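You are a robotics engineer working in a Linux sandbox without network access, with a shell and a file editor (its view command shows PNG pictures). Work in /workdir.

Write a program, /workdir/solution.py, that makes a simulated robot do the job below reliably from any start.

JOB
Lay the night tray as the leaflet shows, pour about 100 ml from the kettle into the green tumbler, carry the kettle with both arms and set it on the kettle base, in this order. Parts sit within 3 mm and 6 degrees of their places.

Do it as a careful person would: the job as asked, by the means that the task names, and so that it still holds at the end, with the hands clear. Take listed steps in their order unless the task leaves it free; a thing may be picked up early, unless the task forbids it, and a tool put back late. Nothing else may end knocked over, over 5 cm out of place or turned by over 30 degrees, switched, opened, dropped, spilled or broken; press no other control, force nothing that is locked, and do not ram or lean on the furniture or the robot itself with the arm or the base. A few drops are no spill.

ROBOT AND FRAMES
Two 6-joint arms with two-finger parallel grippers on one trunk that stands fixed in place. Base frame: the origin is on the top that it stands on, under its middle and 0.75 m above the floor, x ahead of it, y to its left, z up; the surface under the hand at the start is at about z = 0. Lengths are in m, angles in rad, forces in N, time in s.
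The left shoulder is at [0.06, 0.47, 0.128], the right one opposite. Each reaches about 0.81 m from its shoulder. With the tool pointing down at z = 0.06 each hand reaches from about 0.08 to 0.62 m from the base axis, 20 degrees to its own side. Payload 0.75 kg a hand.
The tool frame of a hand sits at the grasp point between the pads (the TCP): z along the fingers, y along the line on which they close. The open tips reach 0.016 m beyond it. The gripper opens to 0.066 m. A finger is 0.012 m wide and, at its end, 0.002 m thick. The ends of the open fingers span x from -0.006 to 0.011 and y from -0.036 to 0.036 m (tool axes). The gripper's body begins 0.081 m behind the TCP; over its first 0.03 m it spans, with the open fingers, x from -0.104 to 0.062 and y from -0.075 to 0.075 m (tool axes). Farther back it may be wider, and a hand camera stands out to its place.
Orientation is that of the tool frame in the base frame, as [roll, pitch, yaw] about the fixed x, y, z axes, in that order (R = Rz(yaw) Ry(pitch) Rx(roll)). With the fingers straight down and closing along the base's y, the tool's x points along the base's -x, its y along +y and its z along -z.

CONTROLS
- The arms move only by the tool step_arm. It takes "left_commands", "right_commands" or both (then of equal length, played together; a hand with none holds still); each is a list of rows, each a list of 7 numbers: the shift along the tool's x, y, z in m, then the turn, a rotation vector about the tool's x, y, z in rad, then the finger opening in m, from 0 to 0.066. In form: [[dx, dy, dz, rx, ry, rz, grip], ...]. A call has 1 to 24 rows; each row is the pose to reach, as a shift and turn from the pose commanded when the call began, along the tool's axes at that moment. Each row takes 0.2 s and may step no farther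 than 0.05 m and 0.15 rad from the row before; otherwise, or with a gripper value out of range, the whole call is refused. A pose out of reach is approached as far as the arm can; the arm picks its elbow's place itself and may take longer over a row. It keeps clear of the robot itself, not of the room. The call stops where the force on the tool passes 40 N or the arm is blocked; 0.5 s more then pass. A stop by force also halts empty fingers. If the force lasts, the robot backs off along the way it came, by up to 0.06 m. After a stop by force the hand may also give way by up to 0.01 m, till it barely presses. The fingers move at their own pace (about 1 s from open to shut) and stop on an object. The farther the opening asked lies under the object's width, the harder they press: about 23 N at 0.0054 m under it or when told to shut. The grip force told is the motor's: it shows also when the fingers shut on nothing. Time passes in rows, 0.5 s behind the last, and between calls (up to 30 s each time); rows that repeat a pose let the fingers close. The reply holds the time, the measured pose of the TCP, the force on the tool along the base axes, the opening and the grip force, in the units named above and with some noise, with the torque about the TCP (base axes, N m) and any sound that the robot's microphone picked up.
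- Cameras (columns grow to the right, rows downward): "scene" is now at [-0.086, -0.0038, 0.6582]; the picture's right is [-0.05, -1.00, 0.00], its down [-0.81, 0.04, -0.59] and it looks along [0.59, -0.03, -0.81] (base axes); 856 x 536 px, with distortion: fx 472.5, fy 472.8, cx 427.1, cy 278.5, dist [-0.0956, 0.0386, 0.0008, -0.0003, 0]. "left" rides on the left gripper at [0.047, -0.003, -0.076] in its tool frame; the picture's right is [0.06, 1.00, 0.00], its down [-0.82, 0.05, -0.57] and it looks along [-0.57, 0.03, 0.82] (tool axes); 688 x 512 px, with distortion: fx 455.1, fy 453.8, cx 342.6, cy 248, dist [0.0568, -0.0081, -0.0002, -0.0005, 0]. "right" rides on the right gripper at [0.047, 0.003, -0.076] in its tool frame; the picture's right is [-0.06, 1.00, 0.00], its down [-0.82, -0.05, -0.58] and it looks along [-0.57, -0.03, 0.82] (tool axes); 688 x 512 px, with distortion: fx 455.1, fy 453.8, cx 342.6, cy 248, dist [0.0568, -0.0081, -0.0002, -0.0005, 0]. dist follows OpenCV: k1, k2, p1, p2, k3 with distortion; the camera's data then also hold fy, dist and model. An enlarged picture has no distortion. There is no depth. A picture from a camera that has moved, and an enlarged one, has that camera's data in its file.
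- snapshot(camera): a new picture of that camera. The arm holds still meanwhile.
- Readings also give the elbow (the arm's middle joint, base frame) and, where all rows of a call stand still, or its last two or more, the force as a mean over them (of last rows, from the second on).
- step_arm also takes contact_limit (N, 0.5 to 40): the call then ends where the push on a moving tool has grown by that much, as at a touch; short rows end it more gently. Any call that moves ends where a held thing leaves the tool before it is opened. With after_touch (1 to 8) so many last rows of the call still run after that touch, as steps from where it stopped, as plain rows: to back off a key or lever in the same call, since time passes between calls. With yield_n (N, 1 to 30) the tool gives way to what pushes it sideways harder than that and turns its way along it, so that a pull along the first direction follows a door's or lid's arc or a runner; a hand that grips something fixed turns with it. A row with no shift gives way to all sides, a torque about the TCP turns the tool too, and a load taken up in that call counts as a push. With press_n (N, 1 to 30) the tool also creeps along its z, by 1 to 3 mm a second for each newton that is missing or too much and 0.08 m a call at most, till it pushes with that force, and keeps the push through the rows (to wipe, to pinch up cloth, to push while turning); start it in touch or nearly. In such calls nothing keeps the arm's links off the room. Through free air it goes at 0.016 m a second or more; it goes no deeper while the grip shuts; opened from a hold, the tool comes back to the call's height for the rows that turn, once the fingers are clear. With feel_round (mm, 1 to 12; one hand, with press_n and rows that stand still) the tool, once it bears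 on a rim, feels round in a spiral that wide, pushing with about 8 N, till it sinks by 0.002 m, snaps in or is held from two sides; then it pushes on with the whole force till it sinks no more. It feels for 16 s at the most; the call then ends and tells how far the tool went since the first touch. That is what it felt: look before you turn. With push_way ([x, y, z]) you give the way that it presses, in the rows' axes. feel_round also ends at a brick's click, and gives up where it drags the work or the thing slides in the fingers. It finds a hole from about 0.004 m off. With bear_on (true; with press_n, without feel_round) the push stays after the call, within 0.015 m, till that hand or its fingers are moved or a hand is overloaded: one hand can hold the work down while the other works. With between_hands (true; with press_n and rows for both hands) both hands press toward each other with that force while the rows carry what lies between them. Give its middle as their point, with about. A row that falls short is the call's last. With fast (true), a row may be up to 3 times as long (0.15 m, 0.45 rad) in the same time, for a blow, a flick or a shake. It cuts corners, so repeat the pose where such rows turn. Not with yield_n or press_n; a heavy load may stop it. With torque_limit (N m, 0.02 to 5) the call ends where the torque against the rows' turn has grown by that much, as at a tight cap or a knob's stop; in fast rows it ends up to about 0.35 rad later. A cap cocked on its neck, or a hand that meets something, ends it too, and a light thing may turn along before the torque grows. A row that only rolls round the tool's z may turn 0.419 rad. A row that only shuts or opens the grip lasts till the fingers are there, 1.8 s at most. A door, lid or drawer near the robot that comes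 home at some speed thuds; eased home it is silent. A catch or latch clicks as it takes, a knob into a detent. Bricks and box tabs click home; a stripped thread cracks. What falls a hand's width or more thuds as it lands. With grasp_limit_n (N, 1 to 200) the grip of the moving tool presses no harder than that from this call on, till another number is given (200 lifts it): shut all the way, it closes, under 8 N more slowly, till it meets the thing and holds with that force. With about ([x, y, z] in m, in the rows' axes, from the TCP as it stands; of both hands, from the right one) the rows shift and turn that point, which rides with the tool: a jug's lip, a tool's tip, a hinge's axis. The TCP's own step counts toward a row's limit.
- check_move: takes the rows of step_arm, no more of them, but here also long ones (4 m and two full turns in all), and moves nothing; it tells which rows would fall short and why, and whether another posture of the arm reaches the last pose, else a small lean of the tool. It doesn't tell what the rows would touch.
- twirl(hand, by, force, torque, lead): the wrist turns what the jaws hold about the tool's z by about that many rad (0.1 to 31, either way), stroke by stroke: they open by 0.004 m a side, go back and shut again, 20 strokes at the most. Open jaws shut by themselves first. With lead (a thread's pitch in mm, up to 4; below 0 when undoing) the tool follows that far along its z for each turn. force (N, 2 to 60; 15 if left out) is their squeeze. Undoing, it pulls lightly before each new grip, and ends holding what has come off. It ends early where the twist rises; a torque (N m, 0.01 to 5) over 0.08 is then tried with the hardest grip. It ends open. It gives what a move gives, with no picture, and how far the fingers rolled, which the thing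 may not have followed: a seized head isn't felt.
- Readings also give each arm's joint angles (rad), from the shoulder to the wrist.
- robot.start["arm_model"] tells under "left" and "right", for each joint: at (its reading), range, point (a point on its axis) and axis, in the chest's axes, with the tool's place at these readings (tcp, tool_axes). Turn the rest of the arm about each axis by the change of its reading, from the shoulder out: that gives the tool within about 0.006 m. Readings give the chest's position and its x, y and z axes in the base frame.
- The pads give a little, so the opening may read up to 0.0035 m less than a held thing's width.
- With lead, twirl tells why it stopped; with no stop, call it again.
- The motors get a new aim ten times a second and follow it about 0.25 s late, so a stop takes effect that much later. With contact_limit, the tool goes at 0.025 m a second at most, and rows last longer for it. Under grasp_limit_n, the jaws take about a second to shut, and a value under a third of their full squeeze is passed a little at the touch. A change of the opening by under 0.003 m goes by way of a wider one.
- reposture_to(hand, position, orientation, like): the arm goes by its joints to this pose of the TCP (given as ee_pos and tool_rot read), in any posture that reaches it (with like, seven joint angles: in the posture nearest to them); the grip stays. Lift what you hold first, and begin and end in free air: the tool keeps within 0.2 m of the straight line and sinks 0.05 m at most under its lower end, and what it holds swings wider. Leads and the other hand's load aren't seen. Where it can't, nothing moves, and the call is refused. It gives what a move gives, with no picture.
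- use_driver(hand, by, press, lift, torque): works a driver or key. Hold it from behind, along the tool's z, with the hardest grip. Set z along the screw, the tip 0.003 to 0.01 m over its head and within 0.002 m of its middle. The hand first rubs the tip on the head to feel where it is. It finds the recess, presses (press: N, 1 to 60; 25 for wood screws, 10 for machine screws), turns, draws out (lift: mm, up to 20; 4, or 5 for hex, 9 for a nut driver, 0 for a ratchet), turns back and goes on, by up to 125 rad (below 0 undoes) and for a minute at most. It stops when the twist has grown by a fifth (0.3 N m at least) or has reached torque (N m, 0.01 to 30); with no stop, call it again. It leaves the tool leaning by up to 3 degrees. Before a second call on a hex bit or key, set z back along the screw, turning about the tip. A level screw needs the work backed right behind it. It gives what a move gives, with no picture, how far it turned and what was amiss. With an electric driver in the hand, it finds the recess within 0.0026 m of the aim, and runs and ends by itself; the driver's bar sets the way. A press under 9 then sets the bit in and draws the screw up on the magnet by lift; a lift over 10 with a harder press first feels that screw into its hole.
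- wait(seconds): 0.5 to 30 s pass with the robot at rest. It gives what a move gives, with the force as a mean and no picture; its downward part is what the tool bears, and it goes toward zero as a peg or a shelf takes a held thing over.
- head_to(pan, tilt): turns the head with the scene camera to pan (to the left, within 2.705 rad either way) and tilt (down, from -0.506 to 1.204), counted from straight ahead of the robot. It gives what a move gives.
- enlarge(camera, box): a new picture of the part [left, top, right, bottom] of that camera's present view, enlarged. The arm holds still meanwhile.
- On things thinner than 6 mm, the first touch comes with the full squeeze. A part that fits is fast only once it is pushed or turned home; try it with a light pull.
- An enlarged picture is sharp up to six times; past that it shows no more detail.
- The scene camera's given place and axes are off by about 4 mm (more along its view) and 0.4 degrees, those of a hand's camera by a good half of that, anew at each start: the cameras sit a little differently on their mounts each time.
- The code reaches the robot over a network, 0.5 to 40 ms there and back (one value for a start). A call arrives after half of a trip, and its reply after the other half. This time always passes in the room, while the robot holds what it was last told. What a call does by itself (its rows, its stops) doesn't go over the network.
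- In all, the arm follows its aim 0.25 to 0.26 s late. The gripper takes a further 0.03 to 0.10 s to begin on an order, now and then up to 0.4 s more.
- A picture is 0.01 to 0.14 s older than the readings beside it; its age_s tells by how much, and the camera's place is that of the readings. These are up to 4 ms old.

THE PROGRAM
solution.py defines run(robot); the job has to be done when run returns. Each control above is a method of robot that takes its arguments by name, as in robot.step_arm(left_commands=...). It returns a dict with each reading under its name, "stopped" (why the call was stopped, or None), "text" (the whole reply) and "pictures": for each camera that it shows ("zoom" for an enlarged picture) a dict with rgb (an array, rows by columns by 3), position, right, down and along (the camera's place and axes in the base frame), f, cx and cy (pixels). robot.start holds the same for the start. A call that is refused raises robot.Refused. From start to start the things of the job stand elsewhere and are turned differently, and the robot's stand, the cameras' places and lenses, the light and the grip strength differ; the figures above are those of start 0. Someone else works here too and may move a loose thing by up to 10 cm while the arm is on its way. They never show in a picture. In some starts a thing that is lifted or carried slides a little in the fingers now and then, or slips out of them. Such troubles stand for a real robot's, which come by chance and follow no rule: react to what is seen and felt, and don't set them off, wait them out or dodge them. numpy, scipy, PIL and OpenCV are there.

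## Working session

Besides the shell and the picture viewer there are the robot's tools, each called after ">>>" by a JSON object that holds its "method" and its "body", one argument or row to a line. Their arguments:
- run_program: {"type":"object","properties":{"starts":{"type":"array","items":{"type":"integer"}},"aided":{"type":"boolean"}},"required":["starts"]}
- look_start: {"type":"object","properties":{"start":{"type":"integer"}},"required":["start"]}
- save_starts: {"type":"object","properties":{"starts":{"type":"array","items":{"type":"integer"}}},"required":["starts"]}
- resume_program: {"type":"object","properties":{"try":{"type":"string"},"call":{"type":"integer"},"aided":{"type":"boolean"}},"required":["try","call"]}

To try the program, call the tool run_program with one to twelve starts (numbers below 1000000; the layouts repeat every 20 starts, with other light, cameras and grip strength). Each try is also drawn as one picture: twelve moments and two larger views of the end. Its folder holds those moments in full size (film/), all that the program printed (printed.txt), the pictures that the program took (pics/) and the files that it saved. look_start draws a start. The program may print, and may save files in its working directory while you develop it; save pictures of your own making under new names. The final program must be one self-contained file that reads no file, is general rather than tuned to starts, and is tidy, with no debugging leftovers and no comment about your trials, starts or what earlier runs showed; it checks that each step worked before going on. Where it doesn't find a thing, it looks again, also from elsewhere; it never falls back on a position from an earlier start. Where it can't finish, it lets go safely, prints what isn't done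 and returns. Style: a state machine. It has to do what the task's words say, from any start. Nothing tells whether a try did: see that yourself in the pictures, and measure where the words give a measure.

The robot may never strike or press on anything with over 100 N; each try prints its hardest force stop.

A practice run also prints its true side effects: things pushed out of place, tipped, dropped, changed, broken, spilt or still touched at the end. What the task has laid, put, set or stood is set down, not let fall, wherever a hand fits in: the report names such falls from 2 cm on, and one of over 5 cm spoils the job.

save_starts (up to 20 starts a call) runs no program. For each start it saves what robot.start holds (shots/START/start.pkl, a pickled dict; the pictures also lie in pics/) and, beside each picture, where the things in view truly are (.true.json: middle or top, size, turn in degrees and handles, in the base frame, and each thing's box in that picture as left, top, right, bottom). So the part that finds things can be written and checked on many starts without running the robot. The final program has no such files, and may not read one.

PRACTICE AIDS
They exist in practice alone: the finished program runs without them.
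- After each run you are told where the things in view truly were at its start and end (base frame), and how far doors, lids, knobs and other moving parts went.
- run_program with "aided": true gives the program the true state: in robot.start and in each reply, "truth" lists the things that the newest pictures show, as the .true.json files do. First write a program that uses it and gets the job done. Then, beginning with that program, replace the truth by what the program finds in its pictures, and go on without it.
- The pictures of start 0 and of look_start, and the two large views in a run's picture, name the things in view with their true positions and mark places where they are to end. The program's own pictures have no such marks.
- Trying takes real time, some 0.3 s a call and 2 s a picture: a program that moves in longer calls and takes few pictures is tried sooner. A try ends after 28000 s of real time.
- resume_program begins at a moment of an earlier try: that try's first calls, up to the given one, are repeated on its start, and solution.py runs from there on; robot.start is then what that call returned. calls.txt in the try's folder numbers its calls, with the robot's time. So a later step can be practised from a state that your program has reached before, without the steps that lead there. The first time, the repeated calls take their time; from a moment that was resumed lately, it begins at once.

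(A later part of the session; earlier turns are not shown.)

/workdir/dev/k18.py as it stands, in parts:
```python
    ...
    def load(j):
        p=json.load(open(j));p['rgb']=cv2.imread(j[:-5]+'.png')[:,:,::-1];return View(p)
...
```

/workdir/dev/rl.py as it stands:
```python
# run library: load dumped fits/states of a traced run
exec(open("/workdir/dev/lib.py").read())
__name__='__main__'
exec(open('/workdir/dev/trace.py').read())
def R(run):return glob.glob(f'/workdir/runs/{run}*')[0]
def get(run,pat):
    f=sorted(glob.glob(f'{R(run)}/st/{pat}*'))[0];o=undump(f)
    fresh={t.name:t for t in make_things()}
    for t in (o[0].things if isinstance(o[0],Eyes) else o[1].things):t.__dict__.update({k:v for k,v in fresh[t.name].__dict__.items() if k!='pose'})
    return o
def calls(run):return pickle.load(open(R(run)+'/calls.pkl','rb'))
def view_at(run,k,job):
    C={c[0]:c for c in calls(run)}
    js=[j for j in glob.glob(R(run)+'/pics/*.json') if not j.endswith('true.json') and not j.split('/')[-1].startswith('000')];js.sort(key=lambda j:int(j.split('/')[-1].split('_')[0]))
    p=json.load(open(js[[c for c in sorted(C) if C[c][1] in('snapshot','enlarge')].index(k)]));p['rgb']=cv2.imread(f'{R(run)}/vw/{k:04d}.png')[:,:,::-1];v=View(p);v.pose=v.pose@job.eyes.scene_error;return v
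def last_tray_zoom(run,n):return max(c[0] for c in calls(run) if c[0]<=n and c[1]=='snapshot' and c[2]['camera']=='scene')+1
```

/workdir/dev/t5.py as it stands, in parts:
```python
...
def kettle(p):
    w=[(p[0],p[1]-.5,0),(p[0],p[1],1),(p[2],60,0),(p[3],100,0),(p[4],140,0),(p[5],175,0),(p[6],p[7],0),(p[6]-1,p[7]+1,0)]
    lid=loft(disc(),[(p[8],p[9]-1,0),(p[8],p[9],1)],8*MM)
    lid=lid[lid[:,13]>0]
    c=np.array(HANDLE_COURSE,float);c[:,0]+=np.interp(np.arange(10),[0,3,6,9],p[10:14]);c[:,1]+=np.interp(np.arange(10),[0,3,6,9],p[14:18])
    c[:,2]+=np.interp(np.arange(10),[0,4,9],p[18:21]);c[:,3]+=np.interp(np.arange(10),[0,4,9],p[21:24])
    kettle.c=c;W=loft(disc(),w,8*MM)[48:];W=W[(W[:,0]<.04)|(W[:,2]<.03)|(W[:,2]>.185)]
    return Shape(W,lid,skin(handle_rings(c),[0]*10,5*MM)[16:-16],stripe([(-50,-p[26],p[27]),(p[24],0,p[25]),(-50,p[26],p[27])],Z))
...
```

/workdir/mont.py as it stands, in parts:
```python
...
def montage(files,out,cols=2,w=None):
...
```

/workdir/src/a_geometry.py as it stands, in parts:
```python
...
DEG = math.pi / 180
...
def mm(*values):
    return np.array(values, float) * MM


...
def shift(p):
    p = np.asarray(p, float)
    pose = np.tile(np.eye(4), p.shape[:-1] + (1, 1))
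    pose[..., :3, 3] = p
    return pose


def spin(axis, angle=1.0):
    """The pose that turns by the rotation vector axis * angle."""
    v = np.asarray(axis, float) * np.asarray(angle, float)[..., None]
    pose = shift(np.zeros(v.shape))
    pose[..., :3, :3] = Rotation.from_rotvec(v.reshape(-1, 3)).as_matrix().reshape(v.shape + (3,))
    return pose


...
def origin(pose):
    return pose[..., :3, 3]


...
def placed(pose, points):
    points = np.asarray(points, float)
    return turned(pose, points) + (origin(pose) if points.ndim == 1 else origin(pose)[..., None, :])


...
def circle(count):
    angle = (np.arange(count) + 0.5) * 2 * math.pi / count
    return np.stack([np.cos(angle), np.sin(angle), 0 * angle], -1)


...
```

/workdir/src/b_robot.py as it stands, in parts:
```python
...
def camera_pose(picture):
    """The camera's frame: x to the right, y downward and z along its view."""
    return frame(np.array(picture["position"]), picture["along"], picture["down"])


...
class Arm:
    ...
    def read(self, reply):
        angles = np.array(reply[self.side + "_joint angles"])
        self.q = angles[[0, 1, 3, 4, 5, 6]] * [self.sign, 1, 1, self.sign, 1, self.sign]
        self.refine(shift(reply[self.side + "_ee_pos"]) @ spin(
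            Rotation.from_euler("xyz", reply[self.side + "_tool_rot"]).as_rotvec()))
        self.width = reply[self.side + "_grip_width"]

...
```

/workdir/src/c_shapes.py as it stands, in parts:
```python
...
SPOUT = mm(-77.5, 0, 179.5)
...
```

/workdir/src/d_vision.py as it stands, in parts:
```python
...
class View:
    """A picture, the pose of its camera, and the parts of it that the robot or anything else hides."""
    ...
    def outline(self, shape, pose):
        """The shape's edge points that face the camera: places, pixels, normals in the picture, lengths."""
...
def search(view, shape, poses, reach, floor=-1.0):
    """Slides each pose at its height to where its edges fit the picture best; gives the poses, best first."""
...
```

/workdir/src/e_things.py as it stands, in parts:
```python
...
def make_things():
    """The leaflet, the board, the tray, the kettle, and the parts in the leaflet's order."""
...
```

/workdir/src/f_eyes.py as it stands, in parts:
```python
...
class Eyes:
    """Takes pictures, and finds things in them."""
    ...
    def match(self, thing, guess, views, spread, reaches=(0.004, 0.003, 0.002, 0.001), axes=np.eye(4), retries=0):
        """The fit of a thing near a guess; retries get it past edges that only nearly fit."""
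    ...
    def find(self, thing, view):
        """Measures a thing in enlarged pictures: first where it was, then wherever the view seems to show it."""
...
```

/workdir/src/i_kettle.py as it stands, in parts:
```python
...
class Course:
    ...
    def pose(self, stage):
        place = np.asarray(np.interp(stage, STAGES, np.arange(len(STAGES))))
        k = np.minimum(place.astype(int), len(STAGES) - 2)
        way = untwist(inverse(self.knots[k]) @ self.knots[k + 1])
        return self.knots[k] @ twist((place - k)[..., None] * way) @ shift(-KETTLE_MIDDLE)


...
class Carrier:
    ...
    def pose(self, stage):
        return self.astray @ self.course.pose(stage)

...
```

View /workdir/v/b.png

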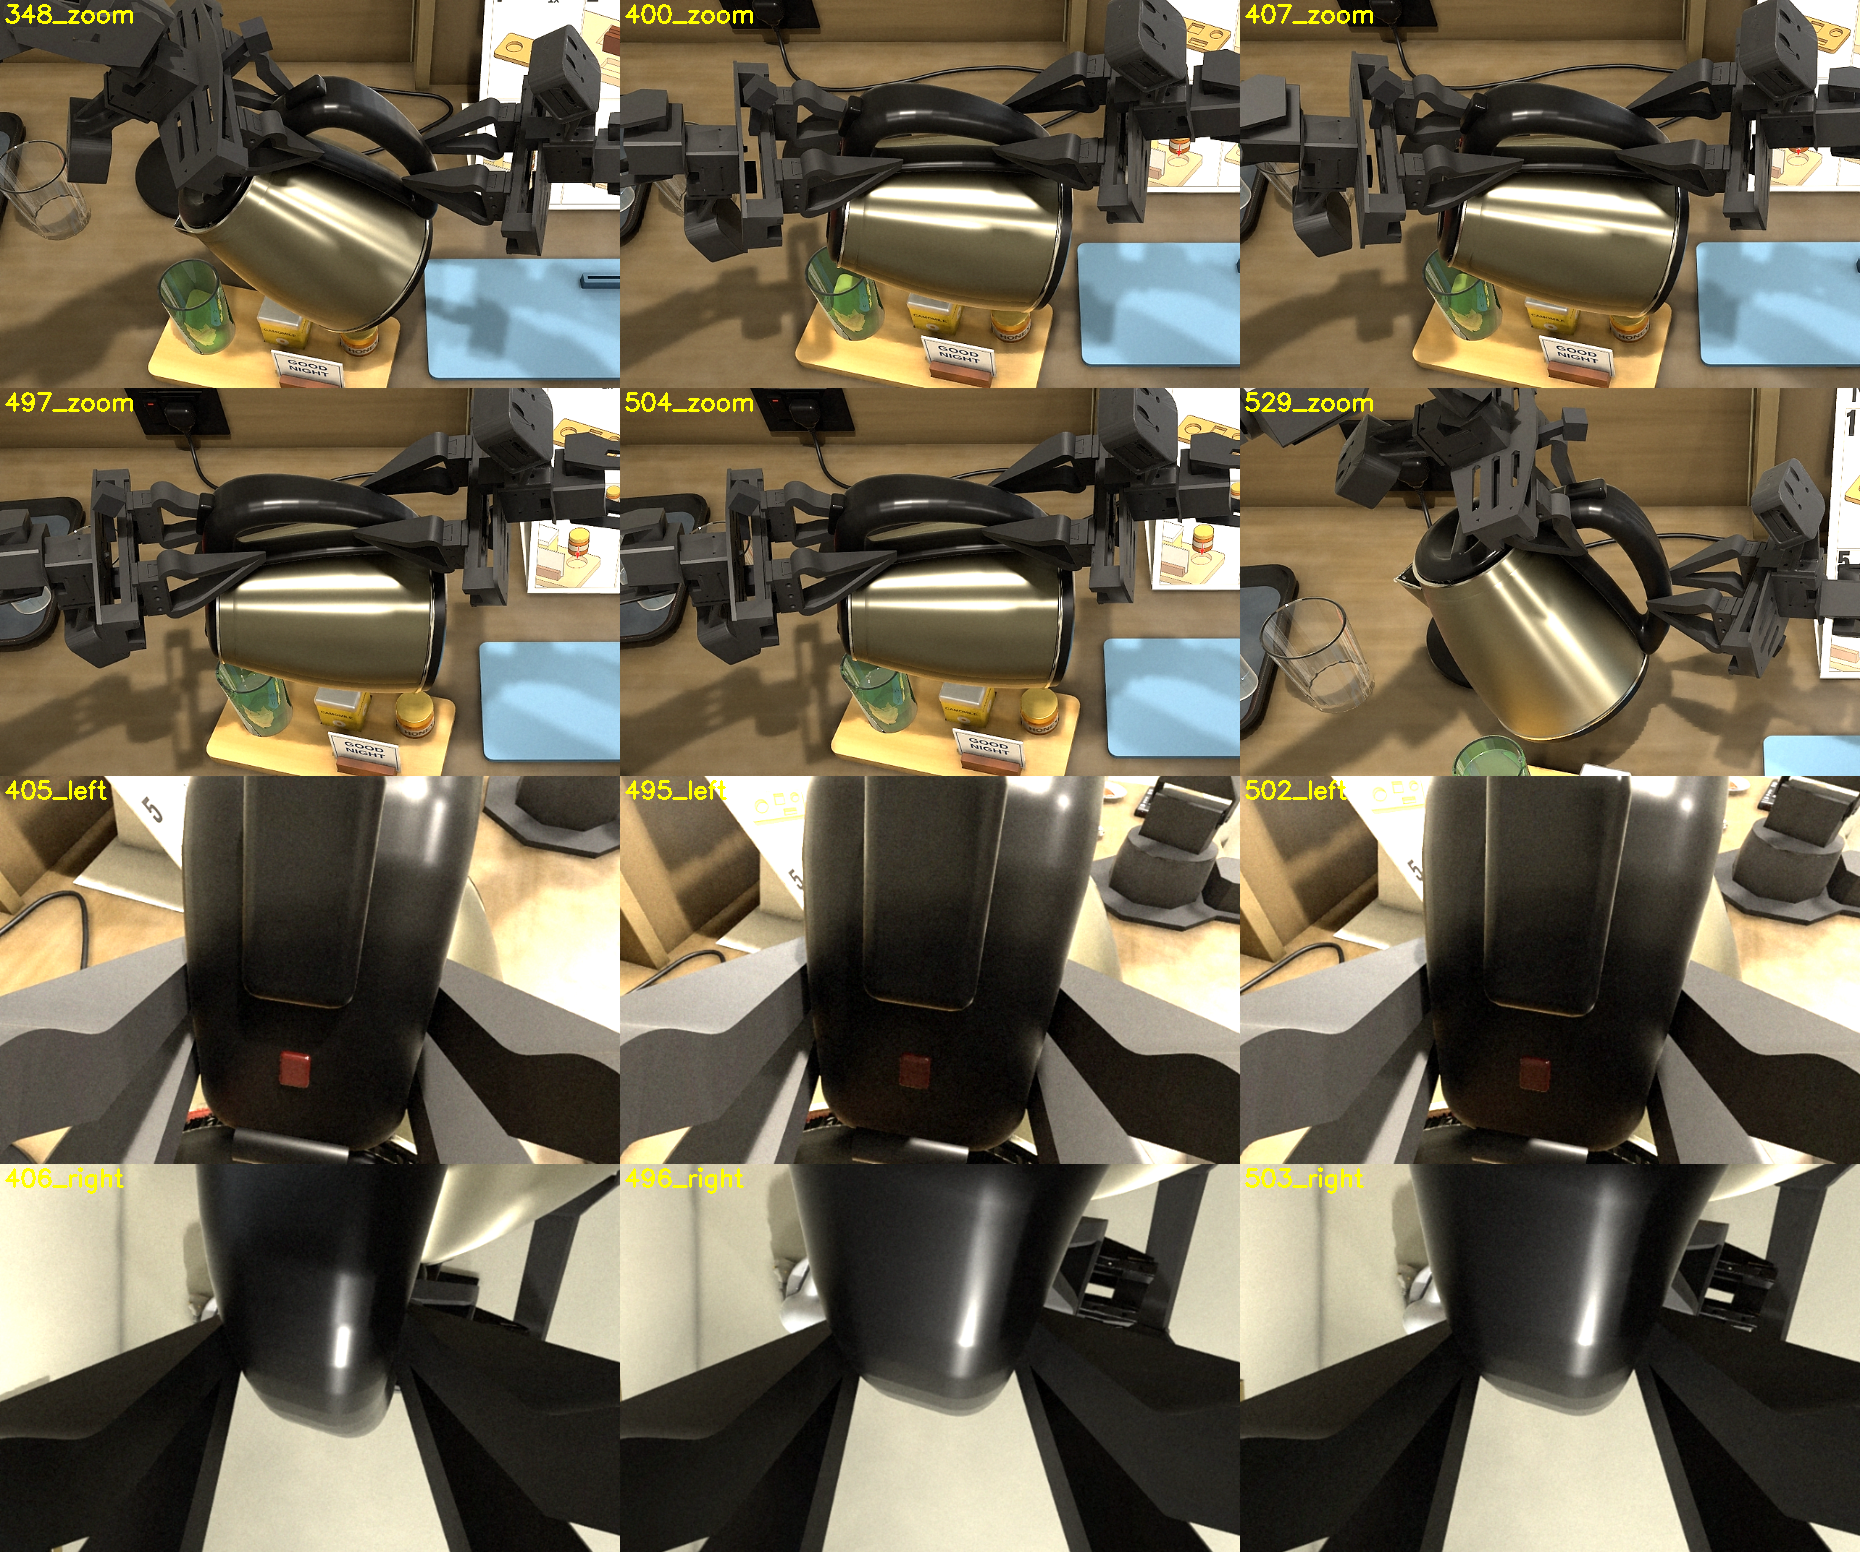

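```bash
cd /workdir; cat src/f_eyes.py | sed -n 1,140p; sed -n 1,203p src/d_vision.py | sed -n 95,203p
```

```text
# ---------------------------------------------------------------------------------- looking

GOOD_FIT, SURE_FIT = 0.4, 0.65
LEAST_WORTH, SURE_WORTH = 0.22, 0.31
DESK = np.array([(x, y, 0.0) for x in np.arange(0.0, 0.63, 0.008) for y in np.arange(-0.5, 0.38, 0.008)])


class Eyes:
    """Takes pictures, and finds things in them."""

    def __init__(self, rig, things):
        self.rig, self.things = rig, things
        self.scene_error = np.eye(4)

    def look(self, arm=None, box=None):
        """A view from the head or from an arm's hand, or an enlarged part of it."""
        robot, camera = self.rig.robot, arm.side if arm else "scene"
        reply = robot.enlarge(camera=camera, box=box) if box else robot.snapshot(camera=camera)
        view = View(reply["pictures"]["zoom" if box else camera], arm)
        if arm:
            arm.refine(view.pose @ inverse(arm.mount))
            view.pose = arm.camera(arm.q)
        else:
            view.pose = view.pose @ self.scene_error
        for other in self.rig.arms:
            for points in other.hulls()[:2 if other is arm else None]:
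                view.hide(points, 0.002 if other is arm else 0.004)
        return view

    def overview(self, arm=None):
        """A view that knows the desk's tint."""
        view = self.look(arm)
        pixels = view.project(DESK[(np.abs(DESK[:, :2] - [0.32, 0]) < [0.22, 0.4]).all(1)])
        view.desk_tint = np.median(view.tints(pixels[None, view.in_sight(pixels)])[0], 0)
        return view

    def zoom(self, view, middle, radius):
        size = np.array(view.hidden.shape[::-1])
        half = size * np.clip(radius / view.grain(middle) / size[1], 1 / 12, 1 / 2)
        centre = np.clip(view.project(middle), half, size - half)
        enlarged = self.look(view.arm, np.rint(np.r_[centre - half, centre + half]).astype(int).tolist())
        enlarged.desk_tint = view.desk_tint
        return enlarged

    def others(self, thing):
        return [solid for other in self.things if other is not thing for solid in other.solids()]

    def clear_view(self, views, thing, pose):
        """Hides what stands before a thing at this pose; gives the height up to which it is sunk in something."""
        middle, others = placed(pose, thing.shape.middle), self.others(thing)
        for view in views:
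            view.hidden, eye = view.robot.copy(), origin(view.pose)
            for solid in others:
                corners = solid.points()
                if corners[:, 2].max() > 0.025 and (thing.is_flat or norm(corners.mean(0) - eye) < norm(middle - eye)):
                    view.hide(corners)
        foot = origin(pose) + 0.006 * Z
        return max([-1.0] + [solid.points()[:, 2].max() + 0.001 for solid in others if solid.distance(foot) < 0])

    def match(self, thing, guess, views, spread, reaches=(0.004, 0.003, 0.002, 0.001), axes=np.eye(4), retries=0):
        """The fit of a thing near a guess; retries get it past edges that only nearly fit."""
        floor = self.clear_view(views, thing, guess)
        fit = functools.partial(Match, thing.shape, guess, views, spread, reaches, floor, axes)
        found, random = fit(), np.random.default_rng(0)
        for _ in range(retries):
            found = max(found, fit(found.jolted(random)), key=Match.merit)
        return found

    def match_near(self, thing, view, spot, reach, tries=8):
        """The best fit of a thing that rests within reach of a spot."""
        poses = thing.resting(spot * [1, 1, 0] + 0.004 * Z, thing.stances)
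        guesses = search(view, thing.shape, poses, reach, self.clear_view([view], thing, poses[0]))
        return self.best_of(thing, view, guesses[:tries])

    def best_of(self, thing, view, guesses, retries=0):
        """The best fit from any of the guesses, judged by edges and colours.

        An upturned part has fewer edges to show and fits too easily, so it counts for less."""
        fits = []
        for guess in guesses:
            if isinstance(thing, Part):
                found = self.match(thing, guess, [view], ([0.005, 0.005, 0.002], 0.12), retries=retries)
                found.pose = self.come_to_rest(thing, found.pose, view)
            else:
                found = self.match(thing, guess, [view], thing.looseness, (0.012, 0.006, 0.003, 0.0015))
            found.worth = found.quality * (0.3 + self.colour_fit(thing, view, found.pose))
            found.worth *= 0.85 if found.pose[2, 2] < -0.6 else 1
            fits.append(found)
        return max(fits, key=lambda found: found.worth)

    def measure(self, thing, view, spot):
        """Like match_near, and tries whether a part rather leans a little, or lies the other way round."""
        found = self.match_near(thing, view, spot, 0.025)
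        if isinstance(thing, Part) and found.quality > 0.7 * GOOD_FIT:
            nudges = about(thing.shape.middle, spin([0 * X, X, -X, Y, -Y], 9 * DEG))
            found = self.best_of(thing, view, combined(thing.either_way(found.pose), nudges), 6)
        return found

    @staticmethod
    def colour_fit(thing, view, pose):
        """How well the colours at a pose suit a thing (0 to 1)."""
        outside = thing.points + 0.005 * unit(placed(inverse(pose), origin(view.pose)) - thing.points)
        points = thing.points[clearance(outside[:, None], thing.body) > 0.001]
        pixels = view.project(placed(pose, 0.88 * points + 0.12 * thing.shape.middle))
        coats = np.searchsorted(thing.coat_heights[1:] * MM, points[:, 2])
        seen = view.in_sight(pixels)
        return thing.likeness(view.tints(pixels[None])[0], coats) @ seen / (seen.sum() + 1)

    def come_to_rest(self, part, pose, view):
        """One view leaves the distance open: slides a part along the line of sight until something bears it."""
        ray = placed(pose, part.shape.middle) - origin(view.pose)
        rises = np.arange(20) * MM - placed(pose, part.shape.points)[:, 2].min()
        poses = shift(np.outer(rises / ray[2], ray)) @ pose
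        floors = [thing.solids()[0] for thing in self.things if thing.is_flat and thing.pose is not None]
        first = (clearance(placed(poses, part.shape.points), floors) > -0.002).argmax()
        return poses[first + 2 * (first > 0)]

    def confirm(self, thing, view):
        """The fit of a thing that still is where it was last seen, else None."""
        if thing.pose is None:
            return None
        found = self.match(thing, thing.pose, [view], thing.looseness, (0.004, 0.002, 0.001))
        return found if found.quality > GOOD_FIT and is_near(found.pose, thing.pose, 0.005, 7 * DEG) else None

    def match_seated(self, part, seat, view):
        """The fit of a part that sits in its recess; a card may have slid along its slot."""
        if part.can_stand:
            return self.match(part, seat, [view], (0.0005, 0.012), (0.002, 0.001))
        guesses = [seat @ shift(mm(x, 0, 0)) @ spin(X, angle * DEG)
                   for x in range(-15, 16, 3) for angle in (-4, -2, 0, 2, 4)]
        spread = [0.002, 0.0007, 0.0003], [0.015, 0.005, 0.005]
        return max((self.match(part, guess, [view], spread, (0.002, 0.001), seat) for guess in guesses),
                   key=lambda found: found.quality)

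    def likely_spots(self, thing, view, coat, count=6):
        """The free spots on the desk over which one of a thing's colours shows most."""
        height, width = view.robot.shape
        tints = view.tints(np.dstack(np.meshgrid(range(width), range(height))))
        alike = thing.likeness(tints, coat) * (view.robot == 0)
        eye, spots = origin(view.pose), DESK + thing.shape.middle[2] * Z


class Match:
    """A shape's pose, fitted to its edges in one view or more.

    spread says how far (m, rad) the pose may lie from the guess, about the shape's middle and along the
    axes. Edge points under the floor are left out. The first of the reaches is how far edges are sought.
    The state holds the shift and turn from the guess, and a shift for each view."""

    def __init__(self, shape, guess, views, spread, reaches, floor, axes, state=None):
        self.shape, self.views, self.floor = shape, views, floor
        self.state = np.zeros(6 + 3 * len(views)) if state is None else state
        self.pose = about(placed(guess, shape.middle), twist(self.state[:6])) @ guess
        spreads = np.r_[np.broadcast_to(spread[0], 3), np.broadcast_to(spread[1], 3),
                        np.repeat([view.slack + 1e-6 for view in views], 3)]
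        self.prior = np.diag(spreads ** -2.0)
        basis = np.kron(np.eye(2), axes[:3, :3])
        self.prior[:6, :6] = basis @ self.prior[:6, :6] @ basis.T
        self.quality = self.worth = self.seen = 0.0
        self.information = np.zeros((6, 6))
        for reach in reaches:
            sightings = [self.sight(k, reach) for k in range(len(views))]
            sightings = [sighting for sighting in sightings if sighting]
            if not sightings:
                break
            self.improve(*map(np.concatenate, zip(*sightings)), reach)

    def merit(self):
        return self.quality - 0.004 * self.state @ self.prior @ self.state

    def jolted(self, random):
        """A state near this one, from which to fit anew."""
        return self.state + 0.6 * np.linalg.solve(np.linalg.cholesky(self.prior).T, random.normal(size=len(self.state)))

    def pose_in(self, k):
        """The pose as view k has it."""
        return shift(self.state[6 + 3 * k:9 + 3 * k]) @ self.pose

    def anchor_views(self):
        """Moves the cameras so that all views agree on the shape's place."""
        for view, offset in zip(self.views, self.state[6:].reshape(-1, 3)):
            view.pose, view.slack = shift(-offset) @ view.pose, min(view.slack, 0.0004)

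    def sight(self, k, reach):
        """How each edge point in view k moves with the state, and where edges lie across it (m)."""
        view, pose = self.views[k], self.pose_in(k)
        outline = view.outline(self.shape, pose)
        keep = view.in_sight(outline[1]) & (outline[0][:, 2] > self.floor) & (view.grain(outline[0]) > 0)
        if keep.sum() < 8:
            return None
        points, pixels, normals, lengths = (values[keep] for values in outline)
        grain = view.grain(points)
        offsets, clear = view.steps(pixels, normals, reach / np.median(grain))
        pull = np.stack([dot(view.project(points + 1e-4 * axis) - pixels, normals) for axis in (X, Y, Z)], -1)
        pull *= grain[:, None] / 1e-4
        slopes = np.zeros((len(points), len(self.state)))
        slopes[:, :3] = slopes[:, 6 + 3 * k:9 + 3 * k] = pull
        slopes[:, 3:6] = np.cross(points - placed(pose, self.shape.middle), pull)
        return slopes, offsets * grain[:, None], clear, lengths, np.hypot(0.45 * grain, 0.0002)

    def improve(self, slopes, offsets, clear, lengths, noise, reach):
        change = np.zeros(len(self.state))
        for width in np.geomspace(0.6 * reach, 0.2 * reach, 7):
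            width = np.maximum(width, 1.5 * noise)
            votes = clear / (1 + ((offsets - (slopes @ change)[:, None]) / width[:, None]) ** 2) ** 2
            best = np.arange(len(votes)), votes.argmax(1)
            weights = votes[best] * lengths / 0.006 / np.maximum(noise, 0.3 * width) ** 2
            normal = slopes.T @ (slopes * weights[:, None])
            pull = slopes.T @ (weights * offsets[best]) - self.prior @ self.state
            change = np.linalg.solve(normal + self.prior, pull)
        self.state += change
        self.pose = about(placed(self.pose, self.shape.middle), twist(change[:6])) @ self.pose
        self.information = normal[:6, :6]
        misses = (offsets - (slopes @ change)[:, None]) / (2.5 * noise[:, None])
        self.seen = lengths.sum()
        self.quality = (clear * np.exp(-misses ** 2)).max(1) @ lengths / max(self.seen, 2.5 * self.shape.size)


def search(view, shape, poses, reach, floor=-1.0):
    """Slides each pose at its height to where its edges fit the picture best; gives the poses, best first."""
    grain = float(view.grain(placed(poses[0], shape.middle)))
    scale = min(1.0, grain / max(0.0012, shape.size / 45))
    small = cv2.resize(view.rgb, None, fx=scale, fy=scale, interpolation=cv2.INTER_AREA)
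    small = cv2.GaussianBlur(np.log(small + 25), (0, 0), 0.7)
    du, dv = (cv2.Sobel(small, -1, *order, scale=0.125) for order in ((1, 0), (0, 1)))
    hidden = cv2.resize(view.hidden, small.shape[1::-1], interpolation=cv2.INTER_NEAREST) > 0
    whole, maps = (du ** 2 + dv ** 2).sum(-1), []
    for angle in np.arange(8) * math.pi / 8:
        part = ((du * math.cos(angle) + dv * math.sin(angle)) ** 2).sum(-1)
        clear = (part / (whole + 0.03 ** 2)) ** 2
        clear = cv2.GaussianBlur(clear, (0, 0), 1.0) - 0.5 * cv2.blur(clear, (15, 15))
        maps.append(np.where(hidden, 0.1, clear))
    span = math.ceil(reach * scale / grain)
    padded = np.pad(np.array(maps, np.float32), [(0, 0)] + 2 * [(2 * span + 1, 2 * span + 1)], constant_values=0.1)
    windows = np.lib.stride_tricks.sliding_window_view(padded, (2 * span + 1, 2 * span + 1), (1, 2))
    found = []
    for pose in poses:
        points, pixels, normals, lengths = view.outline(shape, pose)
        cells = np.rint((pixels + 0.5) * scale - 0.5).astype(int) + span + 1
        u, v = cells.clip(0, np.array(windows.shape[2:0:-1]) - 1).T
        ways = np.rint(heading(normals) * 8 / math.pi).astype(int) % 8
        lengths = lengths * (points[:, 2] > floor)
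        scores = np.tensordot(lengths / (lengths.sum() + 1e-9), windows[ways, v, u], 1)
        slide = (np.array(np.unravel_index(scores.argmax(), scores.shape))[::-1] - span) / scale
        middle = placed(pose, shape.middle)
        found.append((scores.max(), shift(view.on_level(view.project(middle) + slide, middle[2])[0] - middle) @ pose))
    return [pose for _, pose in sorted(found, key=lambda pair: -pair[0])]
```

```bash
cd /workdir; cat > dev/m8.py <<'E'
exec(open('/workdir/dev/rl.py').read())
np.set_printoptions(precision=1)
run='/workdir/runs/027_start159/pics/'
def pic(n):
    p=json.load(open(run+n+'.json'));p['rgb']=cv2.imread(run+n+'.png')[:,:,::-1];return p
things=make_things();kettle=things[3];eyes=Eyes(None,things)
rim=mm(240,185,115);ims=[]
def cam(n):
    return camera_pose(json.load(open(run+n+'.json')))
for n,tilts in (('348',(35,40,45)),('400',(64,68,72,76)),('407',(64,68,72,76)),('497',(78,82,86,90)),('504',(78,82,86,90)),('529',(15,20,25,30))):
    v=View(pic(n+'_zoom'))
    gs=[shift(rim+0.03*Z)@spin(Z,yaw*DEG)@spin(Y,-t*DEG)@shift(-SPOUT) for yaw in range(-110,-60,6) for t in tilts]
    gs=search(v,kettle.shape,np.array(gs),.09 if n=='529' else .04)[:8]
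    ms=[eyes.match(kettle,g,[v],(.01,.08),(.01,.006,.004,.003,.002)) for g in gs]
    m=max(ms,key=lambda m:m.quality)
    print(n,f'q{m.quality:.2f}','tilt %.1f'%(math.atan2(m.pose[2,0],m.pose[2,2])/DEG),'roll %.1f'%(math.asin(m.pose[2,1])/DEG),'spout',(placed(m.pose,SPOUT)-rim)*1e3,[round(x.quality,2) for x in ms])
    im=np.clip(v.rgb[:,:,::-1]*1.5,0,255).astype(np.uint8).copy()
    for u in v.outline(kettle.shape,m.pose)[1]:cv2.circle(im,(int(u[0]),int(u[1])),2,(0,255,0),-1)
    ims.append(im)
montage(ims,'v/a.png',3,None)
for n in (346,398,405,495,502,527):
    l,r=cam(f'{n}_left'),cam(f'{n+1}_right')
    print(n,origin(l)*1e3,l[:3,2]*100,origin(r)*1e3,r[:3,2]*100)
E
python dev/m8.py
```

```text
348 q0.33 tilt 40.8 roll 0.8 spout [32.1 -7.3 49.1] [np.float64(0.29), np.float64(0.3), np.float64(0.33), np.float64(0.27), np.float64(0.31), np.float64(0.28), np.float64(0.3), np.float64(0.26)]
400 q0.48 tilt 73.0 roll -1.0 spout [ 14.1 -16.2  14.3] [np.float64(0.46), np.float64(0.41), np.float64(0.48), np.float64(0.46), np.float64(0.42), np.float64(0.47), np.float64(0.44), np.float64(0.45)]
407 q0.43 tilt 72.5 roll 0.9 spout [  3.9 -20.1  30.5] [np.float64(0.34), np.float64(0.41), np.float64(0.39), np.float64(0.31), np.float64(0.34), np.float64(0.43), np.float64(0.4), np.float64(0.29)]
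497 q0.46 tilt 75.4 roll 2.8 spout [ 8.3  6.5 34.1] [np.float64(0.46), np.float64(0.44), np.float64(0.45), np.float64(0.39), np.float64(0.46), np.float64(0.33), np.float64(0.37), np.float64(0.3)]
504 q0.45 tilt 74.8 roll 3.3 spout [12.4  5.  28.5] [np.float64(0.37), np.float64(0.45), np.float64(0.29), np.float64(0.38), np.float64(0.33), np.float64(0.38), np.float64(0.43), np.float64(0.41)]
529 q0.26 tilt 23.0 roll 0.3 spout [93.3 75.7 18.7] [np.float64(0.26), np.float64(0.26), np.float64(0.25), np.float64(0.22), np.float64(0.26), np.float64(0.25), np.float64(0.2), np.float64(0.25)]
346 [252.2  79.1 390.2] [  8.3 -11.7 -99. ] [ 258.7 -120.6  238.6] [24.2 89.8 36.8]
398 [243.1 180.9 340.2] [ 16.9 -59.3 -78.8] [263.4 -75.1 265. ] [ 8.7 94.1 32.6]
405 [240.7 172.8 347.2] [ 16.  -53.1 -83.2] [264.3 -76.6 256.8] [ 8.7 91.8 38.6]
495 [233.3 218.7 349.4] [ 20.8 -67.7 -70.6] [265.1 -41.  287.4] [ 1.1 91.6 40.1]
502 [237.8 215.4 342.5] [ 20.3 -67.1 -71.3] [269.1 -43.6 282.1] [ 1.3 92.  39.2]
527 [368.4  97.9 342.4] [  6.3  23.  -97.1] [353.5 -48.1 165.5] [37.7 82.9 41.3]
```

```bash
cd /workdir; cat dev/build.sh; sed -n 80,140p dev/trace.py; cat dev/x_two.py; python - <<'E'
import pickle,glob
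for f in sorted(glob.glob('/workdir/runs/*/calls.pkl')):
    try:C=pickle.load(open(f,'rb'))
    except Exception as e:continue
    n=0
    for c in C:
        t=c[3].get('text','')
        if 'out of reach' in t or c[1]=='check_move':
            i=t.find('out of reach');n+=1
            if n<2:print(f.split('/')[3],c[0],c[1],repr(t[max(0,i-200):i+300]))
E
```

```text
#!/bin/bash
# build.sh           -> final program
# build.sh trace [state.pkl] [extra.py] -> with logging (and resuming from a saved state)
cd /workdir
cat src/*.py > solution.py
if [ "$1" = trace ]; then
  cat dev/trace.py >> solution.py
  [ -n "$2" ] && echo "RESUME = '$(realpath $2)'" >> solution.py
  [ -n "$3" ] && cat $3 >> solution.py
fi
python -c "compile(open('solution.py').read(),'s','exec')"
            elif top:
                note(f"   {name} {thing.name} q{m.quality:.2f} w{m.worth:.2f} seen{m.seen * 1e3:.0f}", off(before, m.pose) if before is not None else (placed(m.pose, thing.shape.middle) * 1e3, f'lean{lean(m.pose) / DEG:.0f}'))
                overlay(name[6:] or name, thing, m, m.views)
            return m
        setattr(Eyes, name, g)
    for name in ('match', 'match_near', 'measure', 'match_from_afar', 'match_before_hand', 'match_held', 'confirm', 'match_seated', 'match_resting'):
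        if name == 'match_near':
            def quiet(s, *a, f=Eyes.match_near, **k):
                depth[0] += 1
                try: return f(s, *a, **k)
                finally: depth[0] -= 1
            Eyes.match_near = quiet
        else: spy(name, None)
    settle = Rig.settle
    def settle2(s, arm, tool, *a, **k):
        n = TR['px'].n; r = settle(s, arm, tool, *a, **k); note(f"   settle {TR['px'].n - n} calls", (origin(arm.tool()) - origin(tool)) * 1e3, untwist(arm.tool() @ inverse(tool))[3:] / DEG); return r
    Rig.settle = settle2
    grip = Rig.set_grip
    def grip2(s, arms, *a, **k):
        r = grip(s, arms, *a, **k); note('   grip', a, [f"{x.width * 1e3:.1f} {s.reply[x.side + '_gripper_force']}N" for x in arms]); return r
    Rig.set_grip = grip2
    cmove = Carrier.move
    def cmove2(s, stage, *a, **k):
        n = TR['px'].n; r = cmove(s, stage, *a, **k); rep = s.rig.reply
        tr = [(o['centre'], o['yaw'], o['tilt']) for o in TR['px'].truth or [] if o['name'] == 'kettle']
        note(f"   carry {stage:.1f} felt{lean(s.felt()) / DEG:.1f} t{rep['clock']:.1f} miss", (s.misses() * 1e3).ravel().round(0), 'off', (s.offsets * 1e3).ravel().round(0), 'w', [round(x.width * 1e3, 1) for x in s.rig.arms],
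             'F', np.r_[rep['left_contact_force'], rep['right_contact_force']].round(0), tr or ''); return r
    Carrier.move = cmove2
    flow, level, blue = Gauge.shows_flow, Gauge.level, Gauge.blueness
    def flow2(a, b):
        c = np.abs(a - b)[np.isfinite(a - b)]; r = flow(a, b)
        note(f"   flow {r} seen{c.size / a.size:.2f} q25 {np.quantile(c, .25):.4f} n", [int((c > t).sum()) for t in (.04, .06, .08, .12)]); return r
    def level2(s, b):
        r = level(s, b); note(f"   level {r * 1e3:.0f} {millilitres(r):.0f}ml t{TR['px'].clock:.1f}"); return r
    def blue2(s):
        b = blue(s); os.makedirs('bl', exist_ok=True); np.save(f"bl/{TR['px'].n:04d}.npy", b.astype(np.float16)); return b
    Gauge.shows_flow, Gauge.level, Gauge.blueness = staticmethod(flow2), level2, blue2
    plan = plan_pour
    def plan2(*a):
        r = plan(*a); note(f'   pour turn{r[0].turn / DEG:.0f}', [(g[:3, 3] * 1e3, g[:3, 2] * 10, round(p, 2)) for g, p in r[1:]]); return r
    globals()['plan_pour'] = plan2
    move = Planner.move
    def move2(s, part, *a, **k):
        m = move(s, part, *a, **k)
        note(f'   plan {part.name}', m and f"{m.arm.side} cost{m.cost:.1f} final{int(m.is_final)} lean{180 - lean(m.start @ m.grasp) / DEG:.0f}>{180 - lean(m.goal @ m.grasp) / DEG:.0f} h{m.grasp[2, 3] * 1e3:.0f} roll{untwist(m.roll)[3] / DEG:.0f} from{origin(m.start) * 1e3} to{origin(m.goal) * 1e3}"); return m
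    Planner.move = move2
    for state in State:
        if state is State.DONE: continue
        def wrapped(s, f=getattr(Job, state.name.lower()), state=state):
            px = TR['px']; dump((state.name, s), f's{px.n:04d}_{state.name.lower()}')
            note(f"{state.name} {s.part.name if s.part else ''} clock{px.clock:.0f} real{time.time() - TR['t0']:.0f} cpu{time.process_time():.0f}")
            try: return f(s)
            except Trouble as e:
                note('   TROUBLE', e); raise
        setattr(Job, state.name.lower(), wrapped)
def run(robot):
    TR.update(px=Proxy(robot), t0=time.time()); install(); px = TR['px']
    try:
        if RESUME:
            name, job = undump(RESUME, px); px.n = int(os.path.basename(RESUME)[1:5]); job.state = State[name]
            if 'patch' in globals(): patch(job)
# test bed: (1) a misread holder is measured anew from a hand, (2) set-down feedback of the kettle
_choose = Job.choose
PH = dict(n=0, k=0)
def _choose2(s):
    PH['n'] += 1
    if PH['n'] == 1:
        h = s.holder; PH['true'] = h.pose.copy(); s.doubts = 1; s.part, s.move = h, None
        h.pose = about(h.middle(), spin(h.pose[:3, 0], math.pi)) @ h.pose
        return State.LOOK_AGAIN
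    if PH['n'] == 2:
        r = _choose(s); print('after look_again', r, off(PH['true'], s.holder.pose), s.move and s.move.cost)
        s.level = 0.063; s.parts = []; s.things.remove(s.tumbler); s.tumbler.pose = s.seat(s.tumbler); s.move = None
        s.kettle_is_home(); return State.REACH_KETTLE
    if PH['n'] == 3: s.kettle_at_first = s.kettle_at_first + mm(*PH.setdefault('bias', (-2, -2, 0)))
    home = s.kettle_is_home()
    print('home', home, 'aim', (origin(s.aimed_at) - s.kettle_at_first) * 1e3 if s.aimed_at is not None else None, 'next', (origin(s.rest) - s.kettle_at_first) * 1e3)
    return State.DONE if home or PH['n'] > 5 else State.REACH_KETTLE
Job.choose = _choose2
014_start41 157 step_arm '-6.5]\nleft_moment: [-0.13, -0.1, 0.02]\nleft_grip_width: 0.066\nleft_gripper_force: 0.2\nleft_joint angles: [0.902, 0.305, 0.0, 0.794, 0.204, 2.194, 1.061]\nleft_elbow: [0.1509, 0.3549, 0.3959]\nleft hand out of reach, approached as far as the arm can: row 4 (row 4: joint 5 at its end (1 is at the shoulder); short by 0.002 m and 0.105 rad)\nright_ee_pos: [0.2209, -0.3817, 0.3276]\nright_tool_rot: [3.12, 0.019, 3.136]\nright_contact_force: [2.0, 1.5, 1.6]\nright_moment: [0.04, -0.1, -0.02]\nright_grip_widt'
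016_start61 182 step_arm '.7]\nleft_moment: [-0.1, -0.11, 0.07]\nleft_grip_width: 0.0619\nleft_gripper_force: 0.0\nleft_joint angles: [0.604, -0.052, 0.0, 1.206, 0.283, 2.187, 0.815]\nleft_elbow: [0.0959, 0.4452, 0.4311]\nleft hand out of reach, approached as far as the arm can: row 11 (row 11: joint 5 at its end (1 is at the shoulder); short by 0.006 m and 0.017 rad)\nright_ee_pos: [0.2177, -0.3763, 0.3293]\nright_tool_rot: [3.119, 0.023, 3.136]\nright_contact_force: [0.8, 0.5, -0.2]\nright_moment: [-0.01, -0.01, -0.03]\nright_gri'
016_start73 194 step_arm "ht_moment: [-0.09, -0.09, -0.07]\nright_grip_width: 0.066\nright_gripper_force: 0.2\nright_joint angles: [1.932, 0.358, 0.0, 1.902, -0.737, 1.278, -0.888]\nright_elbow: [0.003, -0.3202, 0.388]\nright hand out of reach, approached as far as the arm can: row 3 (row 3: the arm would meet the robot's body; short by 0.006 m and 0.0 rad)\nright joints allow a turn about the tool's z of: [1.047, 0.0]\nchest position: [0.0, -0.0, 0.1281]\nchest axes: [[1.0, 0.0, 0.0], [0.0, 1.0, 0.0], [0.0, 0.0, 1.0]]\nhead pan,"
019_start77 447 step_arm "ight_moment: [0.24, 0.21, -0.11]\nright_grip_width: 0.0221\nright_gripper_force: 32.0\nright_joint angles: [0.99, 0.953, 0.0, 0.939, 1.518, 0.087, -1.415]\nright_elbow: [0.213, -0.237, 0.2529]\nright hand out of reach, approached as far as the arm can: row 1 (row 1: the arm can't take that pose from this posture; short by 0.017 m and 0.07 rad)\nleft joints allow a turn about the tool's z of: [1.745, -4.189]\nright joints allow a turn about the tool's z of: [4.712, -1.745]\nchest position: [0.0002, 0.0, "
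```

```bash
cd /workdir; cat > dev/m7.py <<'E'
import cv2,numpy as np,json
run='/workdir/runs/027_start149/pics/'
ns=['293_scene','295_zoom','282_right','308_right','323_right','391_right']
ims=[]
for n in ns:
    im=cv2.imread(run+n+'.png');h,w=im.shape[:2]
    im=np.clip(im*100./im.mean(),0,255).astype(np.uint8)
    im=cv2.resize(im,(620,int(620*h/w)));im=np.pad(im,((0,462-len(im)),(0,0),(0,0)))
    cv2.putText(im,str(n),(4,22),0,.8,(0,255,255),2);ims.append(im)
    j=json.load(open(run+n+'.json'));print(n,j['position'],j['along'],j['right'])
cv2.imwrite('/workdir/v/b.png',np.vstack([np.hstack(ims[k:k+3]) for k in range(0,6,3)]))
E
python dev/m7.py; awk '{printf "%s:%s:%s ", $1,$2,$4}' runs/027_start149/calls.txt | cut -c3700-4700
```

```text
293_scene [-0.0865, 0.0002, 0.6574] [0.5831, 0.0012, -0.8124] [0.002, -1.0, 0.0]
295_zoom [-0.0865, 0.0002, 0.6574] [0.5831, 0.0012, -0.8124] [0.002, -1.0, 0.0]
282_right [-0.0354, -0.2902, 0.1517] [0.5215, -0.2934, -0.8011] [0.2091, 0.9544, -0.2135]
308_right [0.0486, -0.3247, 0.156] [-0.5633, 0.0539, -0.8246] [-0.2194, -0.9718, 0.0864]
323_right [-0.0354, -0.2906, 0.1514] [0.5197, -0.2964, -0.8014] [0.2079, 0.9536, -0.2179]
391_right [-0.0364, -0.2919, 0.1522] [0.5227, -0.2866, -0.8028] [0.2123, 0.9559, -0.203]
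rge 211:327.9:enlarge 212:333.1:step_arm 213:333.1:snapshot 214:334.9:step_arm 215:337.1:step_arm 216:337.1:snapshot 217:338.8:step_arm 218:339.8:wait 219:341.6:step_arm 220:342.7:step_arm 221:343.6:step_arm 222:344.8:step_arm 223:346.1:step_arm 224:347.1:wait 225:349.0:step_arm 226:353.6:step_arm 227:353.6:snapshot 228:353.6:enlarge 229:354.3:enlarge 230:360.6:step_arm 231:364.9:step_arm 232:364.9:snapshot 233:367.4:step_arm 234:368.8:step_arm 235:369.8:wait 236:370.9:step_arm 237:371.9:wait 238:373.8:step_arm 239:378.2:step_arm 240:382.6:step_arm 241:383.3:reposture_to 242:383.3:snapshot 243:383.3:enlarge 244:383.9:enlarge 245:389.0:step_arm 246:392.3:step_arm 247:392.3:snapshot 248:394.6:step_arm 249:395.9:step_arm 250:396.9:wait 251:398.0:step_arm 252:399.0:wait 253:401.0:step_arm 254:404.5:step_arm 255:407.9:step_arm 256:408.6:reposture_to 257:408.6:snapshot 258:408.6:enlarge 259:409.2:enlarge 260:415.9:step_arm 261:416.9:wait 262:418.1:step_arm 263:419.1:wait 264:421.0:step_arm 26
```

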